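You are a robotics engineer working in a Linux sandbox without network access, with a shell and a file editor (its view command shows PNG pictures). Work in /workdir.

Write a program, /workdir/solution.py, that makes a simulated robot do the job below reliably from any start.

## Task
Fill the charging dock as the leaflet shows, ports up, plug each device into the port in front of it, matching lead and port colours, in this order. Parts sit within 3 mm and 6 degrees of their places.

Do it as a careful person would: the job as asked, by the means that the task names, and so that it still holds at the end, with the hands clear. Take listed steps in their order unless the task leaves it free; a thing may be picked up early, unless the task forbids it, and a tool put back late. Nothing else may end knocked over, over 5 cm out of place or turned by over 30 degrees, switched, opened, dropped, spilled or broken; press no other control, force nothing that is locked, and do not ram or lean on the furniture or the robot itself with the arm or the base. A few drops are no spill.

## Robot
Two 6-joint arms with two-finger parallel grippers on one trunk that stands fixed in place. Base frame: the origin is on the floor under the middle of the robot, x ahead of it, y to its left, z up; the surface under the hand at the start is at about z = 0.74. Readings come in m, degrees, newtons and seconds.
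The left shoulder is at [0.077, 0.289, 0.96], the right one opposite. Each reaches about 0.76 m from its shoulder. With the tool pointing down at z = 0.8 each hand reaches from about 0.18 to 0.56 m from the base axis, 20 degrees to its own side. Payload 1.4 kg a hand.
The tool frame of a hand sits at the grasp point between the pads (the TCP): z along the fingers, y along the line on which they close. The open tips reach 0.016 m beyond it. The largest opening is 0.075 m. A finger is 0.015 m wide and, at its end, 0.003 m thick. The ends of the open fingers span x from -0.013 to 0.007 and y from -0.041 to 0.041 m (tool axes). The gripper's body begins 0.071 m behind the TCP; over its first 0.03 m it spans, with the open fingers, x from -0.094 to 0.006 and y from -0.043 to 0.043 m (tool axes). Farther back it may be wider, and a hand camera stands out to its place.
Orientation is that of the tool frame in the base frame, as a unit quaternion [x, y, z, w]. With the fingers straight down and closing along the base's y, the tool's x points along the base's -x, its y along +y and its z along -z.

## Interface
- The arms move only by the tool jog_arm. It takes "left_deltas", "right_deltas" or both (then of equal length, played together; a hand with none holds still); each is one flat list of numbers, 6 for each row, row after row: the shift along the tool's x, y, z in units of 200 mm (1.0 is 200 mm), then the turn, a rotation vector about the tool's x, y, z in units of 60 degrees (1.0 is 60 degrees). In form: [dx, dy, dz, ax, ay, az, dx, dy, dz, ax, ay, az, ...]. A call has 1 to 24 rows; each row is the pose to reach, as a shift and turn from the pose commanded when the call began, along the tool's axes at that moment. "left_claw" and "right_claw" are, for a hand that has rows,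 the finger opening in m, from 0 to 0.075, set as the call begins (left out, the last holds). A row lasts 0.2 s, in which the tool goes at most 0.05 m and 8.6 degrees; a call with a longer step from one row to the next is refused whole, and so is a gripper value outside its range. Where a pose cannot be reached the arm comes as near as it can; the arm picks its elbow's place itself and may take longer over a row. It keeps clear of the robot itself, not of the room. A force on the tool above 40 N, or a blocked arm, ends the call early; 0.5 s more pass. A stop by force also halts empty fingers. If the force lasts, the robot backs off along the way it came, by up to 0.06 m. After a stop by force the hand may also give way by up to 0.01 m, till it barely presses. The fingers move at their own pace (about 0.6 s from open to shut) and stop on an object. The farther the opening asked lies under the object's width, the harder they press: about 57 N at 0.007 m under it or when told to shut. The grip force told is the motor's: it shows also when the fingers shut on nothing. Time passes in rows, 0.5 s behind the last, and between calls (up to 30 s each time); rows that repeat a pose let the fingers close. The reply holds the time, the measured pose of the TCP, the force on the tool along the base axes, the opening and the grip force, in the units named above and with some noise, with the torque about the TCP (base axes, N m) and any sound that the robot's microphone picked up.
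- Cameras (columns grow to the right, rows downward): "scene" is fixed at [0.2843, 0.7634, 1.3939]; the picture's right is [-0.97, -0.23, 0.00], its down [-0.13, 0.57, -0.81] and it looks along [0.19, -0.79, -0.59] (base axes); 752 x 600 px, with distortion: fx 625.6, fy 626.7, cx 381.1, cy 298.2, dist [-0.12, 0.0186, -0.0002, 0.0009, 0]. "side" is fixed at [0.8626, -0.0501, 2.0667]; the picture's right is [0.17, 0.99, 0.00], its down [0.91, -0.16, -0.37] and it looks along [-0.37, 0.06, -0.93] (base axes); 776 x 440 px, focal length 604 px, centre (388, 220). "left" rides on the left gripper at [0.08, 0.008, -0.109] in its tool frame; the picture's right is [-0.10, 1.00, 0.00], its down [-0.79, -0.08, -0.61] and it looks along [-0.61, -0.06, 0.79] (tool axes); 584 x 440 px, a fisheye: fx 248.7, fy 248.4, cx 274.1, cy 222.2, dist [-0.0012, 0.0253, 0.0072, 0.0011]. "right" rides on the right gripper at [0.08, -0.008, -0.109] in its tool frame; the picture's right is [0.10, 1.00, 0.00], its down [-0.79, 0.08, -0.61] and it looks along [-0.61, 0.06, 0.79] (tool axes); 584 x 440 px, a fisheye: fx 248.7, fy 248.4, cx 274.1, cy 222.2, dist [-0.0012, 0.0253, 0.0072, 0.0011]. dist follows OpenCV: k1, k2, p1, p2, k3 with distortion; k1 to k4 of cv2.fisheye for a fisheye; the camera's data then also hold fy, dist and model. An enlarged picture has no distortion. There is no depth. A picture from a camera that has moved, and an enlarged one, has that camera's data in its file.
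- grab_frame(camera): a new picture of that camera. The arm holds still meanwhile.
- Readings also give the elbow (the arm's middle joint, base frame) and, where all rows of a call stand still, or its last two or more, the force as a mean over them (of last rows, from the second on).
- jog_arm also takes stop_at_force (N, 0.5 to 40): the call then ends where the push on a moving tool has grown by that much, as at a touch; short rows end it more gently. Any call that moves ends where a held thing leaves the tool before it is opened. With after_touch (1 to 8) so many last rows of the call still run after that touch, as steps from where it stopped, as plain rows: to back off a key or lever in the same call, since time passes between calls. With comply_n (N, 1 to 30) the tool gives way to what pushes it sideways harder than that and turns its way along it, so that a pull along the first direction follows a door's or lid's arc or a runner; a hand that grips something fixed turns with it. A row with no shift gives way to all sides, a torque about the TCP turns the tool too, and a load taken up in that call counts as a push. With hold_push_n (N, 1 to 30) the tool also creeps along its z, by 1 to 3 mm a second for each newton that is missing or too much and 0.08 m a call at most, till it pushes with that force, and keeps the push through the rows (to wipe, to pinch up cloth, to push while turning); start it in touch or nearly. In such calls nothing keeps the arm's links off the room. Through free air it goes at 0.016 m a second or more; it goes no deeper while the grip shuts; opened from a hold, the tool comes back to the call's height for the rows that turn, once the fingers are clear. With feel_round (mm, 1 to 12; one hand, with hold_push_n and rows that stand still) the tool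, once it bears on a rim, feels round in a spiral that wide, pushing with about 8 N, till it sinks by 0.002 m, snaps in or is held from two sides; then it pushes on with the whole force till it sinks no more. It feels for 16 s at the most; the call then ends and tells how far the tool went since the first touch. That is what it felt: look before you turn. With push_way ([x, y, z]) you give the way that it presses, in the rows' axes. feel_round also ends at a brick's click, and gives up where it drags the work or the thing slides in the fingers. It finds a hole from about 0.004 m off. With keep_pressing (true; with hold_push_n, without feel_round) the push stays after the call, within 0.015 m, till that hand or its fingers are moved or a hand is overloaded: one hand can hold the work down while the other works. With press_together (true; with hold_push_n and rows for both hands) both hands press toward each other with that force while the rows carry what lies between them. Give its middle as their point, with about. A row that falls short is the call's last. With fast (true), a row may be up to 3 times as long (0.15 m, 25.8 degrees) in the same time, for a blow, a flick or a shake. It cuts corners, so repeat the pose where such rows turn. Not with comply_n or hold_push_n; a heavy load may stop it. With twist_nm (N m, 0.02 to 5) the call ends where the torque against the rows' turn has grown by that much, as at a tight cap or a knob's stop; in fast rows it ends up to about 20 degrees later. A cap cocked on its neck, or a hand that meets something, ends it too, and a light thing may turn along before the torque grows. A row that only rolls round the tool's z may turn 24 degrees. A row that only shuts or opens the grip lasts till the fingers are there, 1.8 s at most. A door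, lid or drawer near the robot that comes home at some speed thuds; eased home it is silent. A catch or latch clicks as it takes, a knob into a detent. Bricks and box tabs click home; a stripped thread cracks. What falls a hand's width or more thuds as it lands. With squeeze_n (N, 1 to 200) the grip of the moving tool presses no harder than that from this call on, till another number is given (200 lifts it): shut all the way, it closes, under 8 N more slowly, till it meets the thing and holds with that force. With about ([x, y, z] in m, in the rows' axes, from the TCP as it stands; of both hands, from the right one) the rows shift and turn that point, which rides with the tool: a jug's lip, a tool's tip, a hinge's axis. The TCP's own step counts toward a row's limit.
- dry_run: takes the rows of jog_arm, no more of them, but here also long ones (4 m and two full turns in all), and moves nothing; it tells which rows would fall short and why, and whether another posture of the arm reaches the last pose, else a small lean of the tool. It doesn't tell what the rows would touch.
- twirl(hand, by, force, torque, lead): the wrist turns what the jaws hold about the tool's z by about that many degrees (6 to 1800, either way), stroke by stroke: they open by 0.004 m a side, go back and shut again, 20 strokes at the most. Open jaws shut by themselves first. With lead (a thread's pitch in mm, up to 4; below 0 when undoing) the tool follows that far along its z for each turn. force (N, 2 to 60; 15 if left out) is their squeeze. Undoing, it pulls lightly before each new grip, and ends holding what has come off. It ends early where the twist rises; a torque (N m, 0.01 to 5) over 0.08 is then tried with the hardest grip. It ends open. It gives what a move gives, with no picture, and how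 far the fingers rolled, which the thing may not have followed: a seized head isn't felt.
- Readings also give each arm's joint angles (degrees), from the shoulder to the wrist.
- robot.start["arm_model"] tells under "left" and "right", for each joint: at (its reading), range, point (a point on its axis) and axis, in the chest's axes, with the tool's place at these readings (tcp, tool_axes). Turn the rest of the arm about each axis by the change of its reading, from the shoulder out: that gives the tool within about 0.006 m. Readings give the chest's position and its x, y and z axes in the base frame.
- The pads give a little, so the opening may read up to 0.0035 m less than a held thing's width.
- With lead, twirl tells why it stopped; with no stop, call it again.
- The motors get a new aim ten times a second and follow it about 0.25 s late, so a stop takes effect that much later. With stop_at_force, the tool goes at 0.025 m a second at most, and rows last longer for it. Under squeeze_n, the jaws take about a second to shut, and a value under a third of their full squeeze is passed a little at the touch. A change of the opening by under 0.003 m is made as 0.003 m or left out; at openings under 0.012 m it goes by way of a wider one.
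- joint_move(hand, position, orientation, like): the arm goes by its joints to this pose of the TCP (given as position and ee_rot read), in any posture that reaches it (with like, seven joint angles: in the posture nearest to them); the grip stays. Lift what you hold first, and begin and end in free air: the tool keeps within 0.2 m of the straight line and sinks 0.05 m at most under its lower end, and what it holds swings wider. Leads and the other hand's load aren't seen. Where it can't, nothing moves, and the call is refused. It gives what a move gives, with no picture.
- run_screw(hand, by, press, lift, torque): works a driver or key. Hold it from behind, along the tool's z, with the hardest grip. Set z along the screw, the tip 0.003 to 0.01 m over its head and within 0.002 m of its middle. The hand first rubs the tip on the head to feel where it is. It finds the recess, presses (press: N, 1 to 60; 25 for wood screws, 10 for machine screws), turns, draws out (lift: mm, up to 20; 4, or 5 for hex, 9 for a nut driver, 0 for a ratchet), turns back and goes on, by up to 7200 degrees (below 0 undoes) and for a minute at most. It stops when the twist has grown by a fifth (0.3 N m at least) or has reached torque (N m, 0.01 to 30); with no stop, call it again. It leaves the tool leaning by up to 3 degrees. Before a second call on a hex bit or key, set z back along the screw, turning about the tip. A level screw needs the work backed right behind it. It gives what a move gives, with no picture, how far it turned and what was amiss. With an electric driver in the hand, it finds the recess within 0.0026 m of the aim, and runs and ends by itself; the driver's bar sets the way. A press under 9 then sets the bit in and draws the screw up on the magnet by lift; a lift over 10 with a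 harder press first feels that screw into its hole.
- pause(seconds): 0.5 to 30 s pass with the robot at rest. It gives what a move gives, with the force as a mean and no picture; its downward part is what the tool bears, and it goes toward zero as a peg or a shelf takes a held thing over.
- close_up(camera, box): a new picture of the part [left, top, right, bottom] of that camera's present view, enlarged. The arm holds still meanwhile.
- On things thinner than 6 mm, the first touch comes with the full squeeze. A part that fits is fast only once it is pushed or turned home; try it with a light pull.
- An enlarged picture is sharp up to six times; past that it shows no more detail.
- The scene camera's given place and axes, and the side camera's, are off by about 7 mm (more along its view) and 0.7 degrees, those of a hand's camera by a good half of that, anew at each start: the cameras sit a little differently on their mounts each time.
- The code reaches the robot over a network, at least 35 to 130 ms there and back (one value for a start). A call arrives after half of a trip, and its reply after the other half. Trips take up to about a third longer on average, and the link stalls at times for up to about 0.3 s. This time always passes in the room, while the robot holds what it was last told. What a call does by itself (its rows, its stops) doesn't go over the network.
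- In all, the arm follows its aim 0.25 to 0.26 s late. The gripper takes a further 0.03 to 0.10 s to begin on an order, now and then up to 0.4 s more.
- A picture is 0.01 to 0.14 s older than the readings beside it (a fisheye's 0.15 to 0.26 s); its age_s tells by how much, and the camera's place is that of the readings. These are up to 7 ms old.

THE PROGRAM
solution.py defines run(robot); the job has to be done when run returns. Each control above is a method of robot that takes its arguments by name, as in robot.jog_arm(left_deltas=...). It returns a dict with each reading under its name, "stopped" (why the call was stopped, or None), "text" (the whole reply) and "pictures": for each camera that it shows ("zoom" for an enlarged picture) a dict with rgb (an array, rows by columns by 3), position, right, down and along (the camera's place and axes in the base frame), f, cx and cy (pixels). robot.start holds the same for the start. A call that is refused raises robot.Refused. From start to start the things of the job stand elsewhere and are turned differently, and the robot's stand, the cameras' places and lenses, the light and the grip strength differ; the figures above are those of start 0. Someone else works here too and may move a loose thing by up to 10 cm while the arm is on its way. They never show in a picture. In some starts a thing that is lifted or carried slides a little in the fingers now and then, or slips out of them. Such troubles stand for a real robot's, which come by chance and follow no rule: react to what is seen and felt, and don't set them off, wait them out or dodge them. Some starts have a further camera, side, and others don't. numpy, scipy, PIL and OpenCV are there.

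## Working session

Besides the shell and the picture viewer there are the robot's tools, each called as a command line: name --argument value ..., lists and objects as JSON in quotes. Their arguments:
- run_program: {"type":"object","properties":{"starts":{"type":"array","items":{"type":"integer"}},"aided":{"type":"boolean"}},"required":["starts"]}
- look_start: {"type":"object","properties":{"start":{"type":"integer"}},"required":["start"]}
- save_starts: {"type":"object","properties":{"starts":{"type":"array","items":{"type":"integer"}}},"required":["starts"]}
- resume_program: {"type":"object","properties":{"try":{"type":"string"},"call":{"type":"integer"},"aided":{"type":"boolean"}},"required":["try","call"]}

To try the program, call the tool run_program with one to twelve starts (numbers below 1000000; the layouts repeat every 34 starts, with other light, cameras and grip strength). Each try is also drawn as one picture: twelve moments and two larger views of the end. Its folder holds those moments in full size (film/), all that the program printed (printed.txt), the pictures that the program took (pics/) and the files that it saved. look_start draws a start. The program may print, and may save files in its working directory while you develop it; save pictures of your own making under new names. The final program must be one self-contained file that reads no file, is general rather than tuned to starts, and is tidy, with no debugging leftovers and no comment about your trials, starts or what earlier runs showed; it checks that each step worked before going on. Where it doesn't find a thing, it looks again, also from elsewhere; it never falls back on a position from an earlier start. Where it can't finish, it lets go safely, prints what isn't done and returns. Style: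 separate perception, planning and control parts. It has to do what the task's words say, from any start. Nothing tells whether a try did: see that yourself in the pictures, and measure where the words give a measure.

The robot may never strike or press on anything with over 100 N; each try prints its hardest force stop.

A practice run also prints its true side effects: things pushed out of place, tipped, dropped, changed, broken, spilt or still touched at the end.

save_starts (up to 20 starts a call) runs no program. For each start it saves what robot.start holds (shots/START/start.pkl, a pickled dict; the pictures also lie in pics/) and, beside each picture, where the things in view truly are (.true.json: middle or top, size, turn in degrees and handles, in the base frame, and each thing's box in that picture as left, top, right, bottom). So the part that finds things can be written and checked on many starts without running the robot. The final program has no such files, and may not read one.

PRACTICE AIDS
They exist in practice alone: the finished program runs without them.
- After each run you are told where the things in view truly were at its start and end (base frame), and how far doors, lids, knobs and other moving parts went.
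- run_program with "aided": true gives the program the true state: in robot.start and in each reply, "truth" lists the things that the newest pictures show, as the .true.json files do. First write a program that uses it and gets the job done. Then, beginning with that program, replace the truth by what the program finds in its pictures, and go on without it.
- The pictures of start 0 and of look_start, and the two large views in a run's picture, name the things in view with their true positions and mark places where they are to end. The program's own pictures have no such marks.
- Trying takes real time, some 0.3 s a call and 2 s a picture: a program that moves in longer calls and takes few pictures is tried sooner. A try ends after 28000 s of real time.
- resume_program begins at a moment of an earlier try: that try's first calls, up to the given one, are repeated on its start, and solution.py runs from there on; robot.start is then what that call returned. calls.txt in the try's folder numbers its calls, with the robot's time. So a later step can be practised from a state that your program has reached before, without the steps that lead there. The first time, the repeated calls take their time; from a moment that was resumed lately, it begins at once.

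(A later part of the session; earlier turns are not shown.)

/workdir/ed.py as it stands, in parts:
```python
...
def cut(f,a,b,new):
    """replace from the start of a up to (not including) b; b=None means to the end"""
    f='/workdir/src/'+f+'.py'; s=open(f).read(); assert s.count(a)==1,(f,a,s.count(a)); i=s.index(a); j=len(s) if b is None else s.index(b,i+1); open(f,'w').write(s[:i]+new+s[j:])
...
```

```bash
cd /workdir && grep -n -B2 -A6 'def spread(' src/*.py; grep -n '\.spread\b' src/*.py *.py | grep -v 'solution\|lib' | head; cat src/38_leads.py | sed -n 50,81p
```

```text
src/20_view.py-229-    count: int
src/20_view.py-230-
src/20_view.py:231:    def spread(self):
src/20_view.py-232-        """Largest standard deviation of the position, in metres."""
src/20_view.py-233-        covariance = np.linalg.inv(self.information + 1e-3 * np.eye(6))
src/20_view.py-234-        return float(np.sqrt(np.linalg.eigvalsh(covariance[:3, :3])[-1]))
src/20_view.py-235-
src/20_view.py-236-
src/20_view.py-237-def fit_pose(views, model, guess, prior, reaches, start=None, edge_noise=1.8):
an1.py:18:            if s==0: print(i,n,h,f'{sc:.2f} sup {f.support:.2f} n {f.count} sd {f.spread()*1000:.2f}',(gap(v.told,cam)*np.r_[[1000]*3,[57.3]*3]).round(1))
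        for middle, *sides in map(cord_filters, yaws):
            ridges.append(cv2.filter2D(own, -1, middle) - np.maximum(*(cv2.filter2D(anything, -1, side) for side in sides)))
        seen = ndimage.minimum_filter(np.kron(view.sees(grid[::4, ::4], solids), np.ones((4, 4), bool))[:len(grid), :grid.shape[1]], 13)
        sharp = sharp + np.maximum(ridges, 0) * seen
        weakest = np.minimum(weakest, np.where(seen, ndimage.maximum_filter(np.array(ridges), (3, 5, 5), mode="wrap"), 1))
        voters = voters + seen
    merit = sharp / np.maximum(voters, 1) * (weakest > 0.17) * (voters >= min(2, len(views)))
    best = merit.max(0)
    peaks = (best == ndimage.maximum_filter(best, 5)) & (best > 0.17)
    return grid[peaks], yaws[merit.argmax(0)[peaks]]


def cord_across_ring(view, mouth, others):
    """The share of the inner edge of a port's ring that a cord covers."""
    inside = lattice(range(-8, 9), range(-11, 12), [0])
    inside = inside[np.any(np.abs(inside) > (7, 10, 0), 1)] * MM
    pairs = np.array([apply(mouth, inside), apply(mouth, inside * (1.55, 1.4, 1))])
    pairs = pairs[:, view.sees(pairs, others).all(0)]
    if pairs.shape[1] < 20:
        return 0.0
    steps = np.diff(np.log1p(view.sample(view.project(pairs))), axis=0)[0]
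    usual = np.median(steps, 0)
    return np.mean(steps @ usual < 0.5 * usual @ usual)


def cord_above_port(view, mouth, colour, others):
    """The share of the room just above a port of the dock that a cord takes, as far as it shows against the dock's top."""
    pixels = view.project(apply(mouth, lattice((-6, 0, 6), range(-11, 12), range(12)) * MM))
    backdrop, ratios = view.on_level(pixels, mouth[2, 3]), view.sample(pixels) / view.table
    inside_ring = np.min(RING_SIZE[:2] / 2 - np.abs(apply(inverse(mouth), backdrop)[:, :2]), 1)
    plain = (np.abs(inside_ring - 2 * MM) > 4.5 * MM) & view.sees(backdrop, others)
    return np.sum(plain & (likeness(ratios, colour) > np.maximum(likeness(ratios, "dock"), 0.05))) / max(plain.sum(), 50)
```

```bash
cd /workdir && python3 - <<'E'
from ed import *
cut('20_view','''
    def spread(self):''','''

def fit_pose''','')
E
sed -n 222,236p src/20_view.py; python3 clean.py /tmp/final.py; python3 build.py exp/log.py; cp -r src src_ctx17
```

```text
@dataclass
class Fit:
    """A fitted pose, the information on its nudges, and how well the edges bear it out."""
    frame: np.ndarray
    information: np.ndarray
    support: float
    count: int


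def fit_pose(views, model, guess, prior, reaches, start=None, edge_noise=1.8):
    """Moves a model from its guessed pose onto the edges of the views.

    `model(view, frame)` gives the edges to expect, `prior` the standard deviations of the
    guess along its own axes, `reaches` the search width of each round in metres.
undefined set()
3258 lines; longest 145
```

run_program --starts '[82,83,84,85,86,87,88,89,90,91,92,93]'

```text
start 82: the program ran to its end; ended at 3269 s after 1584 calls; force stops 2, the hardest at 47 N; side effects: none; picture: runs/048_start82/film.png
truly, at the start (base frame, m): dock divider middle [0.44, 0.305, 0.775], turned -91.0 degrees; dock divider middle [0.44, 0.269, 0.775], turned -91.0 degrees; dock divider middle [0.439, 0.233, 0.775], turned -91.0 degrees; dock divider middle [0.439, 0.197, 0.775], turned -91.0 degrees; dock divider middle [0.438, 0.161, 0.775], turned -91.0 degrees; small phone middle [0.438, 0.125, 0.807], turned -91.0 degrees; big battery pack middle [0.606, 0.289, 0.792], turned -174.0 degrees; slim battery pack middle [0.661, -0.145, 0.786], turned -87.0 degrees; pocket speaker middle [0.291, 0.147, 0.78], turned -112.0 degrees; short red lead middle [0.369, -0.289, 0.745]; wide red plug middle [0.31, -0.208, 0.744], turned 25.0 degrees; narrow red plug middle [0.345, -0.193, 0.744], turned 25.0 degrees; short white lead middle [0.719, -0.409, 0.742]; wide white plug middle [0.683, -0.314, 0.744], turned 11.0 degrees; narrow white plug middle [0.72, -0.309, 0.744], turned 10.0 degrees; short blue lead middle [0.386, -0.39, 0.742]
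truly, at the end (base frame, m): dock divider middle [0.502, -0.044, 0.79], turned -90.0 degrees; dock divider middle [0.502, -0.1, 0.79], turned -90.0 degrees; dock divider middle [0.502, -0.212, 0.79], turned -90.0 degrees; dock divider middle [0.502, -0.155, 0.79], turned -90.0 degrees; dock divider middle [0.502, 0.011, 0.79], turned -90.0 degrees; small phone middle [0.501, -0.016, 0.816], turned -90.0 degrees; big battery pack middle [0.502, -0.072, 0.806], turned 90.0 degrees; slim battery pack middle [0.501, -0.129, 0.8], turned -90.0 degrees; pocket speaker middle [0.502, -0.184, 0.794], turned 89.0 degrees; short red lead middle [0.507, 0.008, 0.869]; wide red plug middle [0.432, -0.016, 0.785], turned 89.0 degrees; narrow red plug middle [0.502, -0.016, 0.888], turned 91.0 degrees; short white lead middle [0.474, -0.024, 0.866]; wide white plug middle [0.432, -0.072, 0.785], turned 89.0 degrees; narrow white plug middle [0.502, -0.072, 0.868], turned 90.0 degrees; short blue lead middle [0.461, -0.155, 0.819]
8  0.51  0.59  0.27  0.05 -0.08 -0.19 -0.25]
[1583]   lean 1583 0.0 [-0.17 -0.05  0.06  0.28  0.58  0.61  0.52  0.17 -0.16 -0.21 -0.3 ]
[1583] LEAN [ 0. -0.  0.] True
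[1584] The dock is filled and every device is plugged in.
[1584] real 5349 cpu 599

start 83: the program ran to its end; ended at 1715 s after 848 calls; force stops 0; side effects: none; picture: runs/048_start83/film.png
truly, at the start (base frame, m): dock divider middle [0.569, 0.278, 0.775], turned -95.0 degrees; dock divider middle [0.566, 0.242, 0.775], turned -95.0 degrees; dock divider middle [0.563, 0.206, 0.775], turned -95.0 degrees; dock divider middle [0.56, 0.17, 0.775], turned -95.0 degrees; dock divider middle [0.557, 0.134, 0.775], turned -95.0 degrees; small phone middle [0.554, 0.098, 0.807], turned -95.0 degrees; big battery pack middle [0.37, -0.039, 0.792], turned -90.0 degrees; slim battery pack middle [0.429, -0.164, 0.786], turned 70.0 degrees; pocket speaker middle [0.577, 0.357, 0.78], turned 170.0 degrees; short red lead middle [0.43, -0.401, 0.742]; wide red plug middle [0.424, -0.299, 0.744], turned -8.0 degrees; narrow red plug middle [0.461, -0.306, 0.744], turned -8.0 degrees; short white lead middle [0.701, -0.465, 0.742]; wide white plug middle [0.667, -0.369, 0.744], turned 9.0 degrees; narrow white plug middle [0.704, -0.364, 0.744], turned 9.0 degrees; short blue lead middle [0.385, -0.315, 0.742]
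truly, at the end (base frame, m): dock divider middle [0.552, -0.212, 0.79], turned -89.0 degrees; dock divider middle [0.552, -0.044, 0.79], turned -90.0 degrees; dock divider middle [0.552, -0.1, 0.79], turned -90.0 degrees; dock divider middle [0.552, -0.156, 0.79], turned -90.0 degrees; dock divider middle [0.361, 0.076, 0.742], turned -30.0 degrees; small phone middle [0.554, 0.098, 0.807], turned -94.0 degrees; big battery pack middle [0.415, 0.368, 0.792], turned 90.0 degrees; slim battery pack middle [0.429, -0.164, 0.786], turned 70.0 degrees; pocket speaker middle [0.577, 0.357, 0.78], turned 170.0 degrees; short red lead middle [0.43, -0.401, 0.742]; wide red plug middle [0.424, -0.299, 0.744], turned -8.0 degrees; narrow red plug middle [0.461, -0.306, 0.744], turned -8.0 degrees; short white lead middle [0.701, -0.465, 0.742]; wide white plug middle [0.667, -0.369, 0.744], turned 9.0 degrees; narrow white plug middle [0.704, -0.364, 0.744], turned 9.0 degrees; short blue lead middle [0.385, -0.315, 0.742]
een
[848] Not in place: divider, phone, big battery pack, slim battery pack, speaker, wide red plug, narrow red plug, wide white plug, narrow white plug, wide blue plug, narrow blue plug, wide yellow plug, narrow yellow plug
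[848] real 3068 cpu 1028

start 84: the program ran to its end; ended at 3318 s after 1669 calls; force stops 0; side effects: none; picture: runs/048_start84/film.png
truly, at the start (base frame, m): dock divider middle [0.509, 0.305, 0.775], turned -100.0 degrees; dock divider middle [0.502, 0.269, 0.775], turned -100.0 degrees; dock divider middle [0.496, 0.234, 0.775], turned -100.0 degrees; dock divider middle [0.489, 0.198, 0.775], turned -100.0 degrees; dock divider middle [0.483, 0.163, 0.775], turned -100.0 degrees; small phone middle [0.476, 0.128, 0.807], turned -100.0 degrees; big battery pack middle [0.582, 0.0, 0.792], turned -30.0 degrees; slim battery pack middle [0.322, 0.27, 0.786], turned -21.0 degrees; pocket speaker middle [0.222, 0.082, 0.78], turned -138.0 degrees; short red lead middle [0.448, -0.396, 0.743]; wide red plug middle [0.387, -0.315, 0.744], turned 26.0 degrees; narrow red plug middle [0.421, -0.299, 0.744], turned 24.0 degrees; short white lead middle [0.544, -0.352, 0.743]; wide white plug middle [0.532, -0.252, 0.744], turned -6.0 degrees; narrow white plug middle [0.57, -0.257, 0.744], turned -6.0 degrees; short blue lead middle [0.474, -0.413, 0.743]
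truly, at the end (base frame, m): dock divider middle [0.502, -0.157, 0.79], turned -90.0 degrees; dock divider middle [0.502, -0.043, 0.79], turned -90.0 degrees; dock divider middle [0.502, -0.213, 0.79], turned -90.0 degrees; dock divider middle [0.502, -0.099, 0.79], turned -90.0 degrees; dock divider middle [0.502, 0.012, 0.79], turned -91.0 degrees; small phone middle [0.501, -0.016, 0.816], turned -90.0 degrees; big battery pack middle [0.502, -0.073, 0.806], turned -90.0 degrees; slim battery pack middle [0.502, -0.128, 0.8], turned -90.0 degrees; pocket speaker middle [0.502, -0.184, 0.794], turned 90.0 degrees; short red lead middle [0.47, 0.012, 0.858]; wide red plug middle [0.432, -0.016, 0.785], turned 90.0 degrees; narrow red plug middle [0.502, -0.016, 0.888], turned -91.0 degrees; short white lead middle [0.471, -0.037, 0.847]; wide white plug middle [0.432, -0.072, 0.785], turned 88.0 degrees; narrow white plug middle [0.503, -0.073, 0.868], turned -87.0 degrees; short blue lead middle [0.502, -0.101, 0.878]
-0.11  0.38  0.53  0.45  0.14 -0.07 -0.14 -0.3 ]
[1668]   lean 1668 -0.5 [0.12 0.21 0.22 0.31 0.36 0.36 0.35 0.24 0.22 0.22 0.26]
[1668] LEAN [ 0.   -0.46  0.  ] True
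[1669] The dock is filled and every device is plugged in.
[1669] real 5405 cpu 626

start 85: the program ran to its end; ended at 4204 s after 2137 calls; force stops 1, the hardest at 40 N; side effects: cd red lead a is still touched; picture: runs/048_start85/film.png
truly, at the start (base frame, m): dock divider middle [0.48, 0.324, 0.775], turned -98.0 degrees; dock divider middle [0.474, 0.288, 0.775], turned -98.0 degrees; dock divider middle [0.469, 0.252, 0.775], turned -98.0 degrees; dock divider middle [0.464, 0.217, 0.775], turned -98.0 degrees; dock divider middle [0.459, 0.181, 0.775], turned -98.0 degrees; small phone middle [0.454, 0.145, 0.807], turned -98.0 degrees; big battery pack middle [0.626, 0.373, 0.792], turned 151.0 degrees; slim battery pack middle [0.632, 0.063, 0.786], turned 165.0 degrees; pocket speaker middle [0.251, 0.241, 0.78], turned -138.0 degrees; short red lead middle [0.337, -0.307, 0.742]; wide red plug middle [0.331, -0.205, 0.744], turned -8.0 degrees; narrow red plug middle [0.369, -0.212, 0.744], turned -8.0 degrees; short white lead middle [0.657, -0.345, 0.742]; wide white plug middle [0.678, -0.246, 0.744], turned -23.0 degrees; narrow white plug middle [0.713, -0.262, 0.744], turned -23.0 degrees; short blue lead middle [0.592, -0.248, 0.742]
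truly, at the end (base frame, m): dock divider middle [0.502, -0.161, 0.79], turned -90.0 degrees; dock divider middle [0.502, -0.105, 0.79], turned -90.0 degrees; dock divider middle [0.502, -0.05, 0.79], turned -90.0 degrees; dock divider middle [0.502, 0.005, 0.79], turned -90.0 degrees; dock divider middle [0.502, 0.062, 0.79], turned -90.0 degrees; small phone middle [0.503, 0.034, 0.816], turned -90.0 degrees; big battery pack middle [0.502, -0.022, 0.806], turned 90.0 degrees; slim battery pack middle [0.502, -0.079, 0.8], turned 90.0 degrees; pocket speaker middle [0.502, -0.134, 0.794], turned 89.0 degrees; short red lead middle [0.449, -0.136, 0.784]; wide red plug middle [0.485, -0.243, 0.769], turned 38.0 degrees; narrow red plug middle [0.563, -0.108, 0.77], turned 107.0 degrees; short white lead middle [0.464, 0.018, 0.872]; wide white plug middle [0.432, -0.022, 0.785], turned 91.0 degrees; narrow white plug middle [0.502, -0.022, 0.868], turned 92.0 degrees; short blue lead middle [0.482, -0.037, 0.874]
           ~~~~~~~~~~~~~~~~~~~^^^^^^^^^^^^^^^^^^^^^^^^^^^
  File "solution.py", line 3350, in call
    if _tm.time()-_T0>_LIMIT: raise KeyboardInterrupt
                              ^^^^^^^^^^^^^^^^^^^^^^^
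KeyboardInterrupt
[2137] real 6601 cpu 761

start 86: the program ran to its end; ended at 3135 s after 1578 calls; force stops 0; side effects: none; picture: runs/048_start86/film.png
truly, at the start (base frame, m): dock divider middle [0.372, 0.315, 0.775], turned -101.0 degrees; dock divider middle [0.365, 0.279, 0.775], turned -101.0 degrees; dock divider middle [0.358, 0.244, 0.775], turned -101.0 degrees; dock divider middle [0.351, 0.209, 0.775], turned -101.0 degrees; dock divider middle [0.344, 0.173, 0.775], turned -101.0 degrees; small phone middle [0.337, 0.138, 0.807], turned -101.0 degrees; big battery pack middle [0.546, 0.211, 0.792], turned 106.0 degrees; slim battery pack middle [0.577, 0.088, 0.786], turned 12.0 degrees; pocket speaker middle [0.662, 0.346, 0.78], turned -4.0 degrees; short red lead middle [0.318, -0.28, 0.742]; wide red plug middle [0.267, -0.192, 0.744], turned 19.0 degrees; narrow red plug middle [0.304, -0.181, 0.744], turned 19.0 degrees; short white lead middle [0.636, -0.24, 0.742]; wide white plug middle [0.679, -0.148, 0.744], turned -36.0 degrees; narrow white plug middle [0.709, -0.171, 0.744], turned -36.0 degrees; short blue lead middle [0.351, -0.231, 0.742]
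truly, at the end (base frame, m): dock divider middle [0.502, -0.113, 0.79], turned -90.0 degrees; dock divider middle [0.502, -0.055, 0.79], turned -90.0 degrees; dock divider middle [0.502, 0.001, 0.79], turned -90.0 degrees; dock divider middle [0.502, 0.056, 0.79], turned -90.0 degrees; dock divider middle [0.502, 0.112, 0.79], turned -90.0 degrees; small phone middle [0.501, 0.084, 0.816], turned -90.0 degrees; big battery pack middle [0.502, 0.028, 0.806], turned 90.0 degrees; slim battery pack middle [0.503, -0.028, 0.8], turned 90.0 degrees; pocket speaker middle [0.502, -0.084, 0.794], turned -91.0 degrees; short red lead middle [0.485, 0.075, 0.866]; wide red plug middle [0.432, 0.084, 0.785], turned -89.0 degrees; narrow red plug middle [0.501, 0.085, 0.888], turned 89.0 degrees; short white lead middle [0.5, 0.047, 0.857]; wide white plug middle [0.432, 0.028, 0.785], turned 89.0 degrees; narrow white plug middle [0.502, 0.028, 0.868], turned 90.0 degrees; short blue lead middle [0.447, -0.002, 0.846]
 0.41  0.49  0.39  0.3   0.09 -0.   -0.13]
[1577]   lean 1577 -1.25 [-0.31 -0.1  -0.05  0.07  0.43  0.5   0.06 -0.06 -0.2  -0.3  -0.42]
[1577] LEAN [-0. -0.  0.] True
[1578] The dock is filled and every device is plugged in.
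[1578] real 5478 cpu 744

start 87: the program ran to its end; ended at 769 s after 337 calls; force stops 0; side effects: none; picture: runs/048_start87/film.png
truly, at the start (base frame, m): dock divider middle [0.413, 0.198, 0.775], turned -110.0 degrees; dock divider middle [0.401, 0.164, 0.775], turned -110.0 degrees; dock divider middle [0.389, 0.13, 0.775], turned -110.0 degrees; dock divider middle [0.377, 0.096, 0.775], turned -110.0 degrees; dock divider middle [0.365, 0.062, 0.775], turned -110.0 degrees; small phone middle [0.353, 0.028, 0.807], turned -110.0 degrees; big battery pack middle [0.51, 0.334, 0.792], turned 153.0 degrees; slim battery pack middle [0.628, -0.139, 0.786], turned 112.0 degrees; pocket speaker middle [0.331, 0.341, 0.78], turned -13.0 degrees; short red lead middle [0.285, -0.312, 0.742]; wide red plug middle [0.306, -0.213, 0.744], turned -23.0 degrees; narrow red plug middle [0.341, -0.229, 0.744], turned -23.0 degrees; short white lead middle [0.633, -0.457, 0.742]; wide white plug middle [0.604, -0.36, 0.744], turned 6.0 degrees; narrow white plug middle [0.641, -0.357, 0.744], turned 6.0 degrees; short blue lead middle [0.48, -0.413, 0.742]
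truly, at the end (base frame, m): dock divider middle [0.413, 0.198, 0.775], turned -110.0 degrees; dock divider middle [0.401, 0.164, 0.775], turned -110.0 degrees; dock divider middle [0.389, 0.13, 0.775], turned -110.0 degrees; dock divider middle [0.502, -0.212, 0.79], turned -89.0 degrees; dock divider middle [0.365, 0.062, 0.775], turned -110.0 degrees; small phone middle [0.353, 0.028, 0.807], turned -110.0 degrees; big battery pack middle [0.51, 0.334, 0.792], turned 153.0 degrees; slim battery pack middle [0.628, -0.139, 0.786], turned 112.0 degrees; pocket speaker middle [0.331, 0.341, 0.78], turned -13.0 degrees; short red lead middle [0.285, -0.312, 0.742]; wide red plug middle [0.306, -0.213, 0.744], turned -23.0 degrees; narrow red plug middle [0.341, -0.229, 0.744], turned -23.0 degrees; short white lead middle [0.633, -0.457, 0.742]; wide white plug middle [0.604, -0.36, 0.744], turned 6.0 degrees; narrow white plug middle [0.641, -0.357, 0.744], turned 6.0 degrees; short blue lead middle [0.48, -0.413, 0.742]
vider, divider, divider, divider, phone, big battery pack, slim battery pack, speaker, wide red plug, narrow red plug, wide white plug, narrow white plug, wide blue plug, narrow blue plug, wide yellow plug, narrow yellow plug
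[337] real 1437 cpu 500

start 88: the program ran to its end; ended at 2013 s after 1026 calls; force stops 0; side effects: none; picture: runs/048_start88/film.png
truly, at the start (base frame, m): dock divider middle [0.424, 0.295, 0.775], turned -118.0 degrees; dock divider middle [0.408, 0.263, 0.775], turned -118.0 degrees; dock divider middle [0.391, 0.231, 0.775], turned -118.0 degrees; dock divider middle [0.374, 0.199, 0.775], turned -118.0 degrees; dock divider middle [0.358, 0.167, 0.775], turned -118.0 degrees; small phone middle [0.341, 0.135, 0.807], turned -118.0 degrees; big battery pack middle [0.553, 0.284, 0.792], turned 154.0 degrees; slim battery pack middle [0.558, 0.49, 0.786], turned -166.0 degrees; pocket speaker middle [0.652, 0.027, 0.78], turned 17.0 degrees; short red lead middle [0.257, -0.26, 0.742]; wide red plug middle [0.286, -0.163, 0.744], turned -27.0 degrees; narrow red plug middle [0.319, -0.181, 0.744], turned -27.0 degrees; short white lead middle [0.666, -0.224, 0.742]; wide white plug middle [0.646, -0.124, 0.744], turned 1.0 degrees; narrow white plug middle [0.684, -0.125, 0.744], turned 1.0 degrees; short blue lead middle [0.465, -0.346, 0.742]
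truly, at the end (base frame, m): dock divider middle [0.502, -0.111, 0.79], turned -90.0 degrees; dock divider middle [0.502, -0.056, 0.79], turned -90.0 degrees; dock divider middle [0.502, 0.0, 0.79], turned -90.0 degrees; dock divider middle [0.502, 0.056, 0.79], turned -90.0 degrees; dock divider middle [0.502, 0.112, 0.79], turned 90.0 degrees; small phone middle [0.503, 0.085, 0.816], turned -90.0 degrees; big battery pack middle [0.502, 0.028, 0.806], turned 90.0 degrees; slim battery pack middle [0.502, -0.028, 0.8], turned 90.0 degrees; pocket speaker middle [0.502, -0.084, 0.794], turned -90.0 degrees; short red lead middle [0.5, 0.088, 0.875]; wide red plug middle [0.432, 0.084, 0.785], turned 89.0 degrees; narrow red plug middle [0.503, 0.085, 0.888], turned 91.0 degrees; short white lead middle [0.478, 0.059, 0.875]; wide white plug middle [0.432, 0.028, 0.785], turned 90.0 degrees; narrow white plug middle [0.502, 0.028, 0.868], turned 90.0 degrees; short blue lead middle [0.445, -0.001, 0.842]
 0.26  0.44  0.53  0.28  0.08 -0.09 -0.19 -0.23]
[1025]   lean 1025 -2.0 [0.27 0.39 0.4  0.49 0.43 0.39 0.47 0.41 0.27 0.12 0.06]
[1025] LEAN [ 0.04  2.32 -0.  ] True
[1026] The dock is filled and every device is plugged in.
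[1026] real 3097 cpu 365

start 89: the program ran to its end; ended at 2028 s after 1027 calls; force stops 0; side effects: none; picture: runs/048_start89/film.png
truly, at the start (base frame, m): dock divider middle [0.526, 0.387, 0.775], turned -112.0 degrees; dock divider middle [0.512, 0.354, 0.775], turned -112.0 degrees; dock divider middle [0.499, 0.32, 0.775], turned -112.0 degrees; dock divider middle [0.485, 0.287, 0.775], turned -112.0 degrees; dock divider middle [0.471, 0.254, 0.775], turned -112.0 degrees; small phone middle [0.457, 0.221, 0.807], turned -112.0 degrees; big battery pack middle [0.606, 0.01, 0.792], turned -64.0 degrees; slim battery pack middle [0.353, 0.081, 0.786], turned -106.0 degrees; pocket speaker middle [0.618, 0.314, 0.78], turned -125.0 degrees; short red lead middle [0.391, -0.355, 0.742]; wide red plug middle [0.388, -0.253, 0.744], turned -9.0 degrees; narrow red plug middle [0.425, -0.261, 0.744], turned -9.0 degrees; short white lead middle [0.637, -0.314, 0.742]; wide white plug middle [0.633, -0.213, 0.744], turned -9.0 degrees; narrow white plug middle [0.67, -0.22, 0.744], turned -9.0 degrees; short blue lead middle [0.44, -0.238, 0.743]
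truly, at the end (base frame, m): dock divider middle [0.502, -0.113, 0.79], turned -90.0 degrees; dock divider middle [0.502, 0.0, 0.79], turned -90.0 degrees; dock divider middle [0.502, -0.056, 0.79], turned -90.0 degrees; dock divider middle [0.502, 0.056, 0.79], turned -90.0 degrees; dock divider middle [0.502, 0.112, 0.79], turned 90.0 degrees; small phone middle [0.501, 0.085, 0.816], turned -90.0 degrees; big battery pack middle [0.501, 0.028, 0.806], turned -90.0 degrees; slim battery pack middle [0.502, -0.028, 0.8], turned -91.0 degrees; pocket speaker middle [0.502, -0.084, 0.794], turned 90.0 degrees; short red lead middle [0.492, 0.12, 0.865]; wide red plug middle [0.432, 0.084, 0.785], turned 90.0 degrees; narrow red plug middle [0.501, 0.085, 0.888], turned 90.0 degrees; short white lead middle [0.503, 0.045, 0.863]; wide white plug middle [0.432, 0.028, 0.785], turned 91.0 degrees; narrow white plug middle [0.502, 0.028, 0.868], turned 89.0 degrees; short blue lead middle [0.457, -0.036, 0.816]
  0.6   0.18 -0.03 -0.11 -0.25 -0.35]
[1026]   lean 1026 -0.5 [-0.36 -0.2  -0.17 -0.13  0.5   0.49  0.06 -0.08 -0.16 -0.24 -0.39]
[1026] LEAN [-0.    0.46 -0.  ] True
[1027] The dock is filled and every device is plugged in.
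[1027] real 3096 cpu 338

start 90: the program ran to its end; ended at 3624 s after 1789 calls; force stops 0; side effects: cd yellow lead a on the floor; cd yellow lead c on the floor; cd white lead is still touched; picture: runs/048_start90/film.png
truly, at the start (base frame, m): dock divider middle [0.526, 0.25, 0.775], turned -84.0 degrees; dock divider middle [0.53, 0.214, 0.775], turned -84.0 degrees; dock divider middle [0.534, 0.178, 0.775], turned -84.0 degrees; dock divider middle [0.537, 0.143, 0.775], turned -84.0 degrees; dock divider middle [0.541, 0.107, 0.775], turned -84.0 degrees; small phone middle [0.545, 0.071, 0.807], turned -84.0 degrees; big battery pack middle [0.335, -0.021, 0.792], turned -141.0 degrees; slim battery pack middle [0.618, 0.31, 0.786], turned -131.0 degrees; pocket speaker middle [0.366, 0.063, 0.78], turned 75.0 degrees; short red lead middle [0.279, -0.409, 0.742]; wide red plug middle [0.32, -0.316, 0.744], turned -35.0 degrees; narrow red plug middle [0.35, -0.339, 0.744], turned -35.0 degrees; short white lead middle [0.586, -0.305, 0.745]; wide white plug middle [0.598, -0.203, 0.744], turned -21.0 degrees; narrow white plug middle [0.633, -0.218, 0.744], turned -21.0 degrees; short blue lead middle [0.442, -0.409, 0.742]
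truly, at the end (base frame, m): dock divider middle [0.502, -0.043, 0.79], turned -90.0 degrees; dock divider middle [0.502, -0.099, 0.79], turned -90.0 degrees; dock divider middle [0.502, -0.157, 0.79], turned -90.0 degrees; dock divider middle [0.502, -0.211, 0.79], turned -90.0 degrees; dock divider middle [0.502, 0.011, 0.79], turned -90.0 degrees; small phone middle [0.502, -0.015, 0.816], turned -90.0 degrees; big battery pack middle [0.503, -0.072, 0.806], turned 90.0 degrees; slim battery pack middle [0.503, -0.129, 0.8], turned -90.0 degrees; pocket speaker middle [0.502, -0.184, 0.794], turned 90.0 degrees; short red lead middle [0.479, -0.015, 0.86]; wide red plug middle [0.432, -0.016, 0.785], turned 89.0 degrees; narrow red plug middle [0.502, -0.014, 0.888], turned 91.0 degrees; short white lead middle [0.596, -0.054, 0.923]; wide white plug middle [0.594, -0.045, 0.815], turned 13.0 degrees; narrow white plug middle [0.602, -0.055, 0.835], turned -67.0 degrees; short blue lead middle [0.44, -0.109, 0.882]
bot.jog_arm(**{f"{self.name}_deltas": deltas}, **options)
  File "solution.py", line 3350, in call
    if _tm.time()-_T0>_LIMIT: raise KeyboardInterrupt
                              ^^^^^^^^^^^^^^^^^^^^^^^
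KeyboardInterrupt
[1789] real 6603 cpu 768

start 91: the program ran to its end; ended at 3057 s after 1459 calls; force stops 1, the hardest at 41 N; side effects: none; picture: runs/048_start91/film.png
truly, at the start (base frame, m): dock divider middle [0.433, 0.25, 0.775], turned -102.0 degrees; dock divider middle [0.426, 0.215, 0.775], turned -102.0 degrees; dock divider middle [0.418, 0.179, 0.775], turned -102.0 degrees; dock divider middle [0.411, 0.144, 0.775], turned -102.0 degrees; dock divider middle [0.403, 0.109, 0.775], turned -102.0 degrees; small phone middle [0.395, 0.074, 0.807], turned -102.0 degrees; big battery pack middle [0.53, 0.074, 0.792], turned -175.0 degrees; slim battery pack middle [0.567, 0.219, 0.786], turned -125.0 degrees; pocket speaker middle [0.512, 0.377, 0.78], turned 79.0 degrees; short red lead middle [0.341, -0.413, 0.755]; wide red plug middle [0.343, -0.313, 0.748], turned -53.0 degrees; narrow red plug middle [0.387, -0.327, 0.747], turned 61.0 degrees; short white lead middle [0.625, -0.425, 0.742]; wide white plug middle [0.619, -0.323, 0.744], turned -8.0 degrees; narrow white plug middle [0.657, -0.33, 0.744], turned -8.0 degrees; short blue lead middle [0.45, -0.401, 0.742]
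truly, at the end (base frame, m): dock divider middle [0.502, -0.099, 0.79], turned -90.0 degrees; dock divider middle [0.502, -0.045, 0.79], turned -90.0 degrees; dock divider middle [0.502, -0.155, 0.79], turned -90.0 degrees; dock divider middle [0.502, -0.213, 0.79], turned -90.0 degrees; dock divider middle [0.502, 0.012, 0.79], turned -91.0 degrees; small phone middle [0.502, -0.017, 0.816], turned -90.0 degrees; big battery pack middle [0.501, -0.073, 0.806], turned -90.0 degrees; slim battery pack middle [0.502, -0.128, 0.8], turned -90.0 degrees; pocket speaker middle [0.502, -0.184, 0.794], turned -90.0 degrees; short red lead middle [0.467, -0.067, 0.87]; wide red plug middle [0.432, -0.016, 0.785], turned -89.0 degrees; narrow red plug middle [0.502, -0.018, 0.888], turned -89.0 degrees; short white lead middle [0.48, -0.026, 0.879]; wide white plug middle [0.432, -0.072, 0.785], turned 90.0 degrees; narrow white plug middle [0.501, -0.073, 0.868], turned 92.0 degrees; short blue lead middle [0.471, -0.088, 0.857]
2  0.33  0.53  0.29  0.05 -0.01 -0.06]
[1458]   lean 1458 1.5 [-0.49 -0.44 -0.39 -0.36 -0.22  0.04  0.4   0.31  0.01 -0.13 -0.29]
[1458] LEAN [-0.   -2.32 -0.  ] True
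[1459] The dock is filled and every device is plugged in.
[1459] real 5418 cpu 626

start 92: the program ran to its end; ended at 1932 s after 970 calls; force stops 0; side effects: none; picture: runs/048_start92/film.png
truly, at the start (base frame, m): dock divider middle [0.478, 0.393, 0.775], turned -89.0 degrees; dock divider middle [0.479, 0.357, 0.775], turned -89.0 degrees; dock divider middle [0.479, 0.321, 0.775], turned -89.0 degrees; dock divider middle [0.48, 0.285, 0.775], turned -89.0 degrees; dock divider middle [0.481, 0.249, 0.775], turned -89.0 degrees; small phone middle [0.482, 0.213, 0.807], turned -89.0 degrees; big battery pack middle [0.305, 0.115, 0.792], turned -149.0 degrees; slim battery pack middle [0.381, 0.38, 0.786], turned 25.0 degrees; pocket speaker middle [0.58, 0.06, 0.78], turned -117.0 degrees; short red lead middle [0.378, -0.262, 0.742]; wide red plug middle [0.394, -0.162, 0.744], turned -20.0 degrees; narrow red plug middle [0.429, -0.176, 0.744], turned -20.0 degrees; short white lead middle [0.714, -0.255, 0.742]; wide white plug middle [0.681, -0.159, 0.744], turned 9.0 degrees; narrow white plug middle [0.719, -0.155, 0.744], turned 9.0 degrees; short blue lead middle [0.502, -0.324, 0.742]
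truly, at the end (base frame, m): dock divider middle [0.502, 0.056, 0.79], turned -90.0 degrees; dock divider middle [0.502, 0.001, 0.79], turned -90.0 degrees; dock divider middle [0.502, -0.056, 0.79], turned -91.0 degrees; dock divider middle [0.502, -0.111, 0.79], turned -90.0 degrees; dock divider middle [0.502, 0.113, 0.79], turned 90.0 degrees; small phone middle [0.501, 0.084, 0.816], turned -90.0 degrees; big battery pack middle [0.502, 0.028, 0.806], turned -90.0 degrees; slim battery pack middle [0.501, -0.028, 0.8], turned 90.0 degrees; pocket speaker middle [0.501, -0.084, 0.794], turned -90.0 degrees; short red lead middle [0.497, 0.114, 0.863]; wide red plug middle [0.432, 0.084, 0.785], turned 89.0 degrees; narrow red plug middle [0.502, 0.084, 0.888], turned 90.0 degrees; short white lead middle [0.501, 0.047, 0.854]; wide white plug middle [0.432, 0.028, 0.785], turned 89.0 degrees; narrow white plug middle [0.502, 0.028, 0.868], turned 91.0 degrees; short blue lead middle [0.501, -0.006, 0.85]
-0.33 -0.15 -0.    0.18  0.61  0.52  0.12 -0.18 -0.3  -0.34]
[969]   lean 969 1.0 [0.27 0.31 0.38 0.38 0.48 0.49 0.5  0.42 0.41 0.42 0.4 ]
[969] LEAN [ 0.  0. -0.] True
[970] The dock is filled and every device is plugged in.
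[970] real 3038 cpu 335

start 93: the program ran to its end; ended at 3550 s after 1796 calls; force stops 0; side effects: cd blue lead is still touched; picture: runs/048_start93/film.png
truly, at the start (base frame, m): dock divider middle [0.39, 0.295, 0.775], turned -110.0 degrees; dock divider middle [0.378, 0.261, 0.775], turned -110.0 degrees; dock divider middle [0.366, 0.228, 0.775], turned -110.0 degrees; dock divider middle [0.353, 0.194, 0.775], turned -110.0 degrees; dock divider middle [0.341, 0.16, 0.775], turned -110.0 degrees; small phone middle [0.329, 0.126, 0.807], turned -110.0 degrees; big battery pack middle [0.501, 0.384, 0.792], turned 16.0 degrees; slim battery pack middle [0.546, 0.113, 0.786], turned 86.0 degrees; pocket speaker middle [0.586, 0.018, 0.78], turned 102.0 degrees; short red lead middle [0.312, -0.371, 0.742]; wide red plug middle [0.313, -0.269, 0.744], turned -11.0 degrees; narrow red plug middle [0.35, -0.278, 0.744], turned -11.0 degrees; short white lead middle [0.691, -0.322, 0.742]; wide white plug middle [0.665, -0.224, 0.744], turned 4.0 degrees; narrow white plug middle [0.703, -0.223, 0.744], turned 4.0 degrees; short blue lead middle [0.547, -0.291, 0.742]
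truly, at the end (base frame, m): dock divider middle [0.502, -0.106, 0.79], turned -90.0 degrees; dock divider middle [0.502, -0.05, 0.79], turned -90.0 degrees; dock divider middle [0.502, 0.007, 0.79], turned -90.0 degrees; dock divider middle [0.502, -0.163, 0.79], turned -90.0 degrees; dock divider middle [0.502, 0.061, 0.79], turned -90.0 degrees; small phone middle [0.502, 0.032, 0.816], turned -90.0 degrees; big battery pack middle [0.503, -0.022, 0.806], turned 90.0 degrees; slim battery pack middle [0.503, -0.079, 0.8], turned 90.0 degrees; pocket speaker middle [0.503, -0.134, 0.794], turned 90.0 degrees; short red lead middle [0.503, 0.055, 0.86]; wide red plug middle [0.432, 0.034, 0.785], turned 90.0 degrees; narrow red plug middle [0.502, 0.029, 0.888], turned 91.0 degrees; short white lead middle [0.483, 0.01, 0.88]; wide white plug middle [0.432, -0.022, 0.785], turned 90.0 degrees; narrow white plug middle [0.502, -0.022, 0.868], turned 92.0 degrees; short blue lead middle [0.483, -0.193, 0.854]
bot.jog_arm(**{f"{self.name}_deltas": deltas}, **options)
  File "solution.py", line 3350, in call
    if _tm.time()-_T0>_LIMIT: raise KeyboardInterrupt
                              ^^^^^^^^^^^^^^^^^^^^^^^
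KeyboardInterrupt
[1796] real 6602 cpu 770
```

```bash
cd /workdir; cat sl.py; python3 sl.py '048*' | cut -c1-1500
```

```text
import sys,re,glob
# one line a try: the story of the leads
for d in sorted(sum((glob.glob('runs/'+a) for a in sys.argv[1:]),[])):
    out=[]; on=False
    for ln in open(d+'/out.txt'):
        m=re.match(r'\[(\d+)\]\s+(\S+)(.*)',ln)
        if not m:
            if 'Error' in ln: out.append('!'+ln.strip()[:60])
            continue
        c,w,rest=int(m[1]),m[2],re.sub(r'\s+',' ',m[3])
        if w=='spot' and not on: on=True; out.append(f'|{c}|')
        if w=='SETBACK': out.append(f'<{c}{rest[:44].replace(" the "," ")}>')
        if not on: continue
        if w=='PICK':
            t=rest.replace('[',' ').replace(']',' ').split()
            out.append(f'{c}:{t[0][0].upper()}{t[1][0]}{t[4][0].upper()}{float(t[6]):.0f}' if 'plug' in rest else f'{c}:{t[0]}')
        elif w=='PASS': out.append('pass')
        elif w in('TUG','RAKE','NOTUG','GONE','ASIDE'): out.append(w.lower())
        elif w=='down' and ('True' in rest or 'False' in rest): out.append('OK' if 'True' in rest else 'x')
        elif w in('Not','The'): out.append('END '+w+rest[:70])
        elif w=='real': out.append(f'({c} calls{rest})')
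    print(d[-7:],' '.join(out))
start82 <403 no free way for arm> <404 no free way for arm> |511| tug 552:WrL37 OK 600:NrR-37 pass OK tug 693:WwR37 OK 745:NwR-37 pass OK tug 842:WbR37 845:WbR37 OK 893:NbL-22 pass <937 right arm was stopped: out of reach> aside 955:NbL37 OK tug 1059:WyR37 x x OK <1186 right arm was stopped: out of reach> aside gone tug 1287:WyR38 <1304 wide yellow plug is not in hand as > aside notug 1335:WyR37 <1374 right arm was stopped: out of reach> aside notug 1408:WyR-7 x OK 1516:NyR0 pass pass OK END The dock is filled and every device is plugged in. (1584 calls 5349 cpu 599)
start83 <344 divider is not in hand as it should> <349 divider is not in hand as it should> <409 no free way for arm> <488 divider is nowhere to be seen> <535 divider is nowhere to be seen> <599 divider is not where it was> <646 no way for divider> <699 divider is nowhere to be seen> <743 divider is nowhere to be seen> <797 no way for divider> <847 divider is nowhere to be seen>
start84 |585| tug <605 right arm was stopped: stopped in row 2> notug <669 wide red plug is nowhere to be seen> notug <729 wide red plug is nowhere to be seen> notug <790 wide red plug is nowhere to be seen> notug <864 wide red plug is nowhere to be seen> notug <934 wide red plug is nowhere to be seen> tug 1022:WwR37 OK 1066:NwL-20 pass <1101 narrow white plug is not in hand as> aside 1118:NwL-37 pass OK tug 1222:WbR37 OK 1270:NbR2 OK tug tug 1391:WyR37 OK 1436:NyR20 pass pass OK tug 1545:WrR0 pass pass OK 1616:NrR-22 pass OK END The dock is filled and every device is plugged in. (1669 calls 5405 cpu 626)
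start85 <78 right arm was stopped: out of reach> <104 left arm was stopped: out of reach> <105 left arm was stopped: out of reach> <149 right arm was stopped: out of reach> <185 right arm was stopped: out of reach> <240 left arm was stopped: out of reach> <241 left arm was stopped: out of reach> |632| tug <651 right arm was stopped: stopped in row 2> <652 right arm was stopped: stopped in row 2> tug <754 fingers missed red lead> notug <824 wide red plug is nowhere to be seen> notug <903 wide red plug is nowhere to be seen> notug <986 wide red plug is nowhere to be seen> tug 1041:WwL37 OK 1094:NwR-37 pass OK tug 1202:WbR21 x <1247 right arm was stopped: out of reach> aside notug 1275:WbR32 OK 1337:NbR-37 pass OK tug 1434:WyR37 <1483 right arm was stopped: out of reach> aside tug notug 1553:WyR0 pass pass <1629 right arm was stopped: out of reach> aside tug 1719:WyR0 pass pass <1763 right hand missed wide yellow plug> aside 1809:WyR34 1812:WyR26 x OK 1990:NyL-20 pass OK notug 2127:WrR-2 (2137 calls 6601 cpu 761)
start86 |408| tug <426 right arm was stopped: stopped in row 2> <427 right arm was stopped: stopped in row 2> notug <487 wide red plug is nowhere to be seen> notug <550 wide red plug is nowhere to be seen> notug <619 wide red plug is nowhere to be seen> notug <693 wide red plug is nowhere to be seen> tug 791:WwL37 OK 839:NwR-37 pass OK tug 938:WbR20 pass OK 996:NbR0 pass OK tug tug 1124:WyL37 OK 1224:NyR6 <1234 no place for narrow yellow plug> aside 1251:NyR-37 pass OK notug tug <1340 right arm was stopped: stopped in row 5> tug 1450:WrR-37 pass OK 1526:NrR-34 pass OK END The dock is filled and every device is plugged in. (1578 calls 5478 cpu 744)
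start87 <97 no free way for arm> <119 no free way for arm> <143 no free way for arm> <166 no free way for arm> <190 no free way for arm> <215 no free way for arm> <240 no free way for arm> <265 no free way for arm> <289 no free way for arm> <312 no free way for arm> <337 no free way for arm>
start88 |350| tug tug 422:WrL-22 pass pass OK 496:NrR-37 pass OK tug 606:WwL37 OK 658:NwR-37 pass OK tug 754:WbR37 OK 800:NbR0 pass OK tug 898:WyR37 OK 944:NyR-37 pass OK END The dock is filled and every device is plugged in. (1026 calls 3097 cpu 365)
start89 |425| tug 463:WrL37 OK 510:NrR-37 pass OK tug 601:WwL37 OK 662:NwR-37 pass OK tug notug 782:WbR37 OK 828:NbL-37 pass OK tug 928:WyR37 OK 978:NyR-37 pass OK END The dock is filled and every device is plugged in. (1027 calls 3096 cpu 338)
start90 |394| tug 432:WrL37 438:WrL37 OK 484:NrR-37 pass OK rake tug <594 fingers missed white lead> tug <627 right arm was stopped: stopped in row 2> notug <697 wide white plug is nowhere to be seen> notug <773 wide white plug is nowhere to be seen> notug <851 wide white plug is nowhere to be seen> notug <921 wide white plug is nowhere to be seen> tug 969:WbR37 OK 1014:NbR-37 pass OK tug <1088 right arm was stopped: stopped in row 2> notug <1162 wide yellow plug is nowhere to be seen> notug notug <1253 no way for wide yellow plug> notug <1318 wide yellow plug is nowhere to be seen> notug 1394:WyR-10 <1404 wide yellow plug is not where it was> notug <1440 wide yellow plug is nowhere to be seen> tug tug <1504 right arm was stopped: stopped in row 2> notug <1658 wide white plug is nowhere to be seen> (1789 calls 6603 cpu 768)
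start91 |389| tug tug <453 right arm was stopped: stopped in row 4> notug notug <517 no way for wide red plug> notug 587:WrR23 <605 wide red plug is not where it was> tug <635 fingers missed red lead> 645:WrR37 OK 707:NrL-40 714:NrL-28 x OK rake tug 893:WwR37 OK 940:NwR-37 pass OK tug 1030:WbR37 OK 1075:NbL-22 pass x OK tug tug 1255:WyR37 OK 1348:NyR0 1357:NyR0 1361:NyR0 pass pass OK END The dock is filled and every device is plugged in. (1459 calls 5418 cpu 626)
start92 |381| tug 422:WrL37 OK 471:NrR-37 pass x OK tug 588:WwL37 OK 639:NwR-37 pass OK tug 734:WbL37 OK 782:NbR-37 pass OK tug 876:WyR37 OK 920:NyR-37 pass OK END The dock is filled and every device is plugged in. (970 calls 3038 cpu 335)
start93 |383| tug 425:WrL37 OK 474:NrR-37 pass OK tug 572:WwL37 OK 624:NwR-37 pass OK tug <708 right arm was stopped: stopped in row 3> notug <798 wide blue plug is nowhere to be seen> notug <875 wide blue plug is nowhere to be seen> notug <960 wide blue plug is nowhere to be seen> notug <1049 wide blue plug is nowhere to be seen> notug <1140 wide blue plug is nowhere to be seen> tug 1189:WyR37 OK 1238:NyR20 <1247 no place for narrow yellow plug> aside 1264:NyR20 pass pass OK tug <1355 right arm was stopped: stopped in row 2> notug notug <1452 no way for wide blue plug> notug <1544 wide blue plug is nowhere to be seen> notug <1616 wide blue plug is nowhere to be seen> notug <1691 wide blue plug is nowhere to be seen> notug <1776 wide blue plug is nowhere to be seen> (1796 calls 6602 cpu 770)
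```

```bash
cd /workdir && grep -h 'SETBACK' runs/048*/out.txt | grep 'stopped in' | cut -c1-260; for s in 82 84 85 86 88 89 90 91 92 93; do echo == $s; grep 'pinched\|lifted\|laid\|stopped in\|missed the .* lead' runs/048_start$s/out.txt | awk '{printf "%s %s %.1f %s; ", $1,$2,$3,$4} END {print ""}'; done
```

```text
[605] SETBACK the right arm was stopped: stopped in row 2 (right hand): the held thing left the tool; the commanded pose is now the measured one
[651] SETBACK the right arm was stopped: stopped in row 2 (right hand): the held thing left the tool; the commanded pose is now the measured one
[652] SETBACK the right arm was stopped: stopped in row 2 (right hand): the held thing left the tool; the commanded pose is now the measured one
[426] SETBACK the right arm was stopped: stopped in row 2 (right hand): the held thing left the tool; the commanded pose is now the measured one
[427] SETBACK the right arm was stopped: stopped in row 2 (right hand): the held thing left the tool; the commanded pose is now the measured one
[1340] SETBACK the right arm was stopped: stopped in row 5 (right hand): the held thing left the tool; the commanded pose is now the measured one
[627] SETBACK the right arm was stopped: stopped in row 2 (right hand): the held thing left the tool; the commanded pose is now the measured one
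[1088] SETBACK the right arm was stopped: stopped in row 2 (right hand): the held thing left the tool; the commanded pose is now the measured one
[1504] SETBACK the right arm was stopped: stopped in row 2 (right hand): the held thing left the tool; the commanded pose is now the measured one
[453] SETBACK the right arm was stopped: stopped in row 4 (right hand): the held thing left the tool; the commanded pose is now the measured one
[708] SETBACK the right arm was stopped: stopped in row 3 (right hand): the held thing left the tool; the commanded pose is now the measured one
[1355] SETBACK the right arm was stopped: stopped in row 2 (right hand): the held thing left the tool; the commanded pose is now the measured one
== 82
[531] pinched 3.1 10.3; [532] lifted 2.8 8.6; [537] laid 2.8 8.0; [674] pinched 2.8 7.1; [675] lifted 2.8 7.5; [680] laid 2.8 8.0; [824] pinched 3.4 8.4; [825] lifted 3.1 7.5; [830] laid 3.1 7.0; [1039] pinched 2.8 6.9; [1040] lifted 3.1 7.4; [1046] laid 3.1 7.9; [1088] STOP 0.0 right; [1154] STOP 0.0 right; [1182] STOP 0.0 right; [1183] STOP 0.0 right; [1266] pinched 3.4 9.0; [1267] lifted 3.1 8.2; [1271] laid 3.1 7.3; 
== 84
[605] SETBACK 0.0 right; [1003] pinched 3.4 7.9; [1004] lifted 3.4 7.3; [1009] laid 3.1 7.4; [1198] pinched 3.6 10.3; [1199] lifted 3.1 7.6; [1203] laid 3.1 7.8; [1341] pinched 3.1 5.4; [1342] lifted 3.1 4.7; [1347] laid 3.1 5.2; [1373] pinched 3.4 7.6; [1374] lifted 3.1 6.2; [1379] laid 3.1 6.0; [1526] pinched 2.9 5.3; [1527] lifted 3.1 5.2; [1531] laid 2.9 5.3; 
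== 85
[651] SETBACK 0.0 right; [652] SETBACK 0.0 right; [751] pinched 2.0 0.3; [752] lifted 2.0 0.0; [754] SETBACK 0.0 fingers; [1019] pinched 2.9 4.9; [1020] lifted 2.9 4.8; [1025] laid 2.9 4.6; [1177] pinched 3.1 8.7; [1178] lifted 3.1 8.4; [1184] laid 3.1 8.3; [1236] STOP 0.0 right; [1413] pinched 3.1 10.3; [1414] lifted 3.1 10.3; [1418] laid 3.1 10.7; [1525] pinched 3.2 9.2; [1526] lifted 3.1 7.6; [1530] laid 3.1 8.3; [1682] pinched 3.2 7.5; [1683] lifted 3.2 7.5; [1688] laid 3.2 7.4; [1895] STOP 0.0 right; 
== 86
[426] SETBACK 0.0 right; [427] SETBACK 0.0 right; [771] pinched 3.0 7.5; [772] lifted 3.0 7.0; [777] laid 3.0 7.5; [920] pinched 3.5 9.7; [921] lifted 3.0 7.6; [926] laid 3.0 7.9; [1071] pinched 3.0 6.7; [1072] lifted 3.0 6.5; [1076] laid 3.0 6.0; [1105] pinched 3.0 7.1; [1106] lifted 2.8 6.9; [1111] laid 2.8 6.9; [1335] pinched 3.2 6.5; [1336] lifted 3.2 5.5; [1340] SETBACK 0.0 right; [1416] pinched 3.2 5.4; [1417] lifted 3.2 5.3; [1421] laid 3.2 5.2; 
== 88
[368] pinched 3.2 11.3; [369] lifted 2.9 10.0; [373] laid 2.9 9.4; [402] pinched 2.9 5.7; [403] lifted 2.9 6.1; [408] laid 3.0 6.5; [588] pinched 3.0 6.0; [589] lifted 3.1 6.9; [594] laid 3.1 7.0; [736] pinched 3.3 7.8; [737] lifted 3.1 6.6; [741] laid 3.1 6.6; [880] pinched 3.0 5.3; [881] lifted 3.0 5.9; [886] laid 3.0 5.8; 
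== 89
[443] pinched 2.9 10.3; [444] lifted 2.9 10.0; [449] laid 2.9 10.2; [582] pinched 2.9 5.1; [583] lifted 2.9 5.1; [588] laid 2.9 5.5; [753] pinched 3.2 6.2; [754] lifted 3.2 7.2; [759] laid 3.2 7.4; [910] pinched 3.2 6.7; [911] lifted 3.2 6.7; [916] laid 3.2 7.2; 
== 90
[414] pinched 3.2 9.3; [415] lifted 3.2 8.8; [420] laid 3.2 9.0; [591] pinched 1.9 0.0; [592] lifted 1.9 0.1; [594] SETBACK 0.0 fingers; [627] SETBACK 0.0 right; [951] pinched 2.9 9.3; [952] lifted 3.0 9.5; [957] laid 3.0 9.4; [1088] SETBACK 0.0 right; [1470] pinched 3.0 8.0; [1471] lifted 3.0 7.6; [1476] laid 3.0 8.2; [1504] SETBACK 0.0 right; 
== 91
[408] pinched 3.0 10.1; [409] lifted 3.0 9.9; [413] laid 3.0 9.9; [453] SETBACK 0.0 right; [632] pinched 2.5 2.1; [633] lifted 2.1 0.0; [635] SETBACK 0.0 fingers; [776] STOP 0.0 left; [873] pinched 3.0 6.7; [874] lifted 3.0 5.8; [879] laid 3.0 6.3; [1012] pinched 3.4 7.9; [1013] lifted 3.2 6.4; [1018] laid 3.2 6.7; [1200] pinched 3.0 6.2; [1201] lifted 3.0 6.3; [1206] laid 3.0 6.5; [1232] pinched 3.4 8.2; [1233] lifted 3.2 6.9; [1237] laid 3.2 6.9; 
== 92
[401] pinched 3.3 10.0; [402] lifted 3.0 9.0; [408] laid 3.0 9.2; [568] pinched 3.0 7.2; [569] lifted 3.0 7.1; [575] laid 3.0 7.5; [716] pinched 3.0 7.6; [717] lifted 3.0 8.0; [722] laid 3.0 7.5; [858] pinched 3.0 7.7; [859] lifted 3.0 8.6; [864] laid 3.0 8.7; 
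== 93
[402] pinched 2.9 10.3; [403] lifted 2.9 10.6; [408] laid 2.9 10.7; [549] pinched 2.8 6.7; [550] lifted 2.8 7.0; [555] laid 2.8 6.2; [708] SETBACK 0.0 right; [1170] pinched 3.2 7.4; [1171] lifted 3.1 6.7; [1175] laid 3.1 6.2; [1355] SETBACK 0.0 right; 
```

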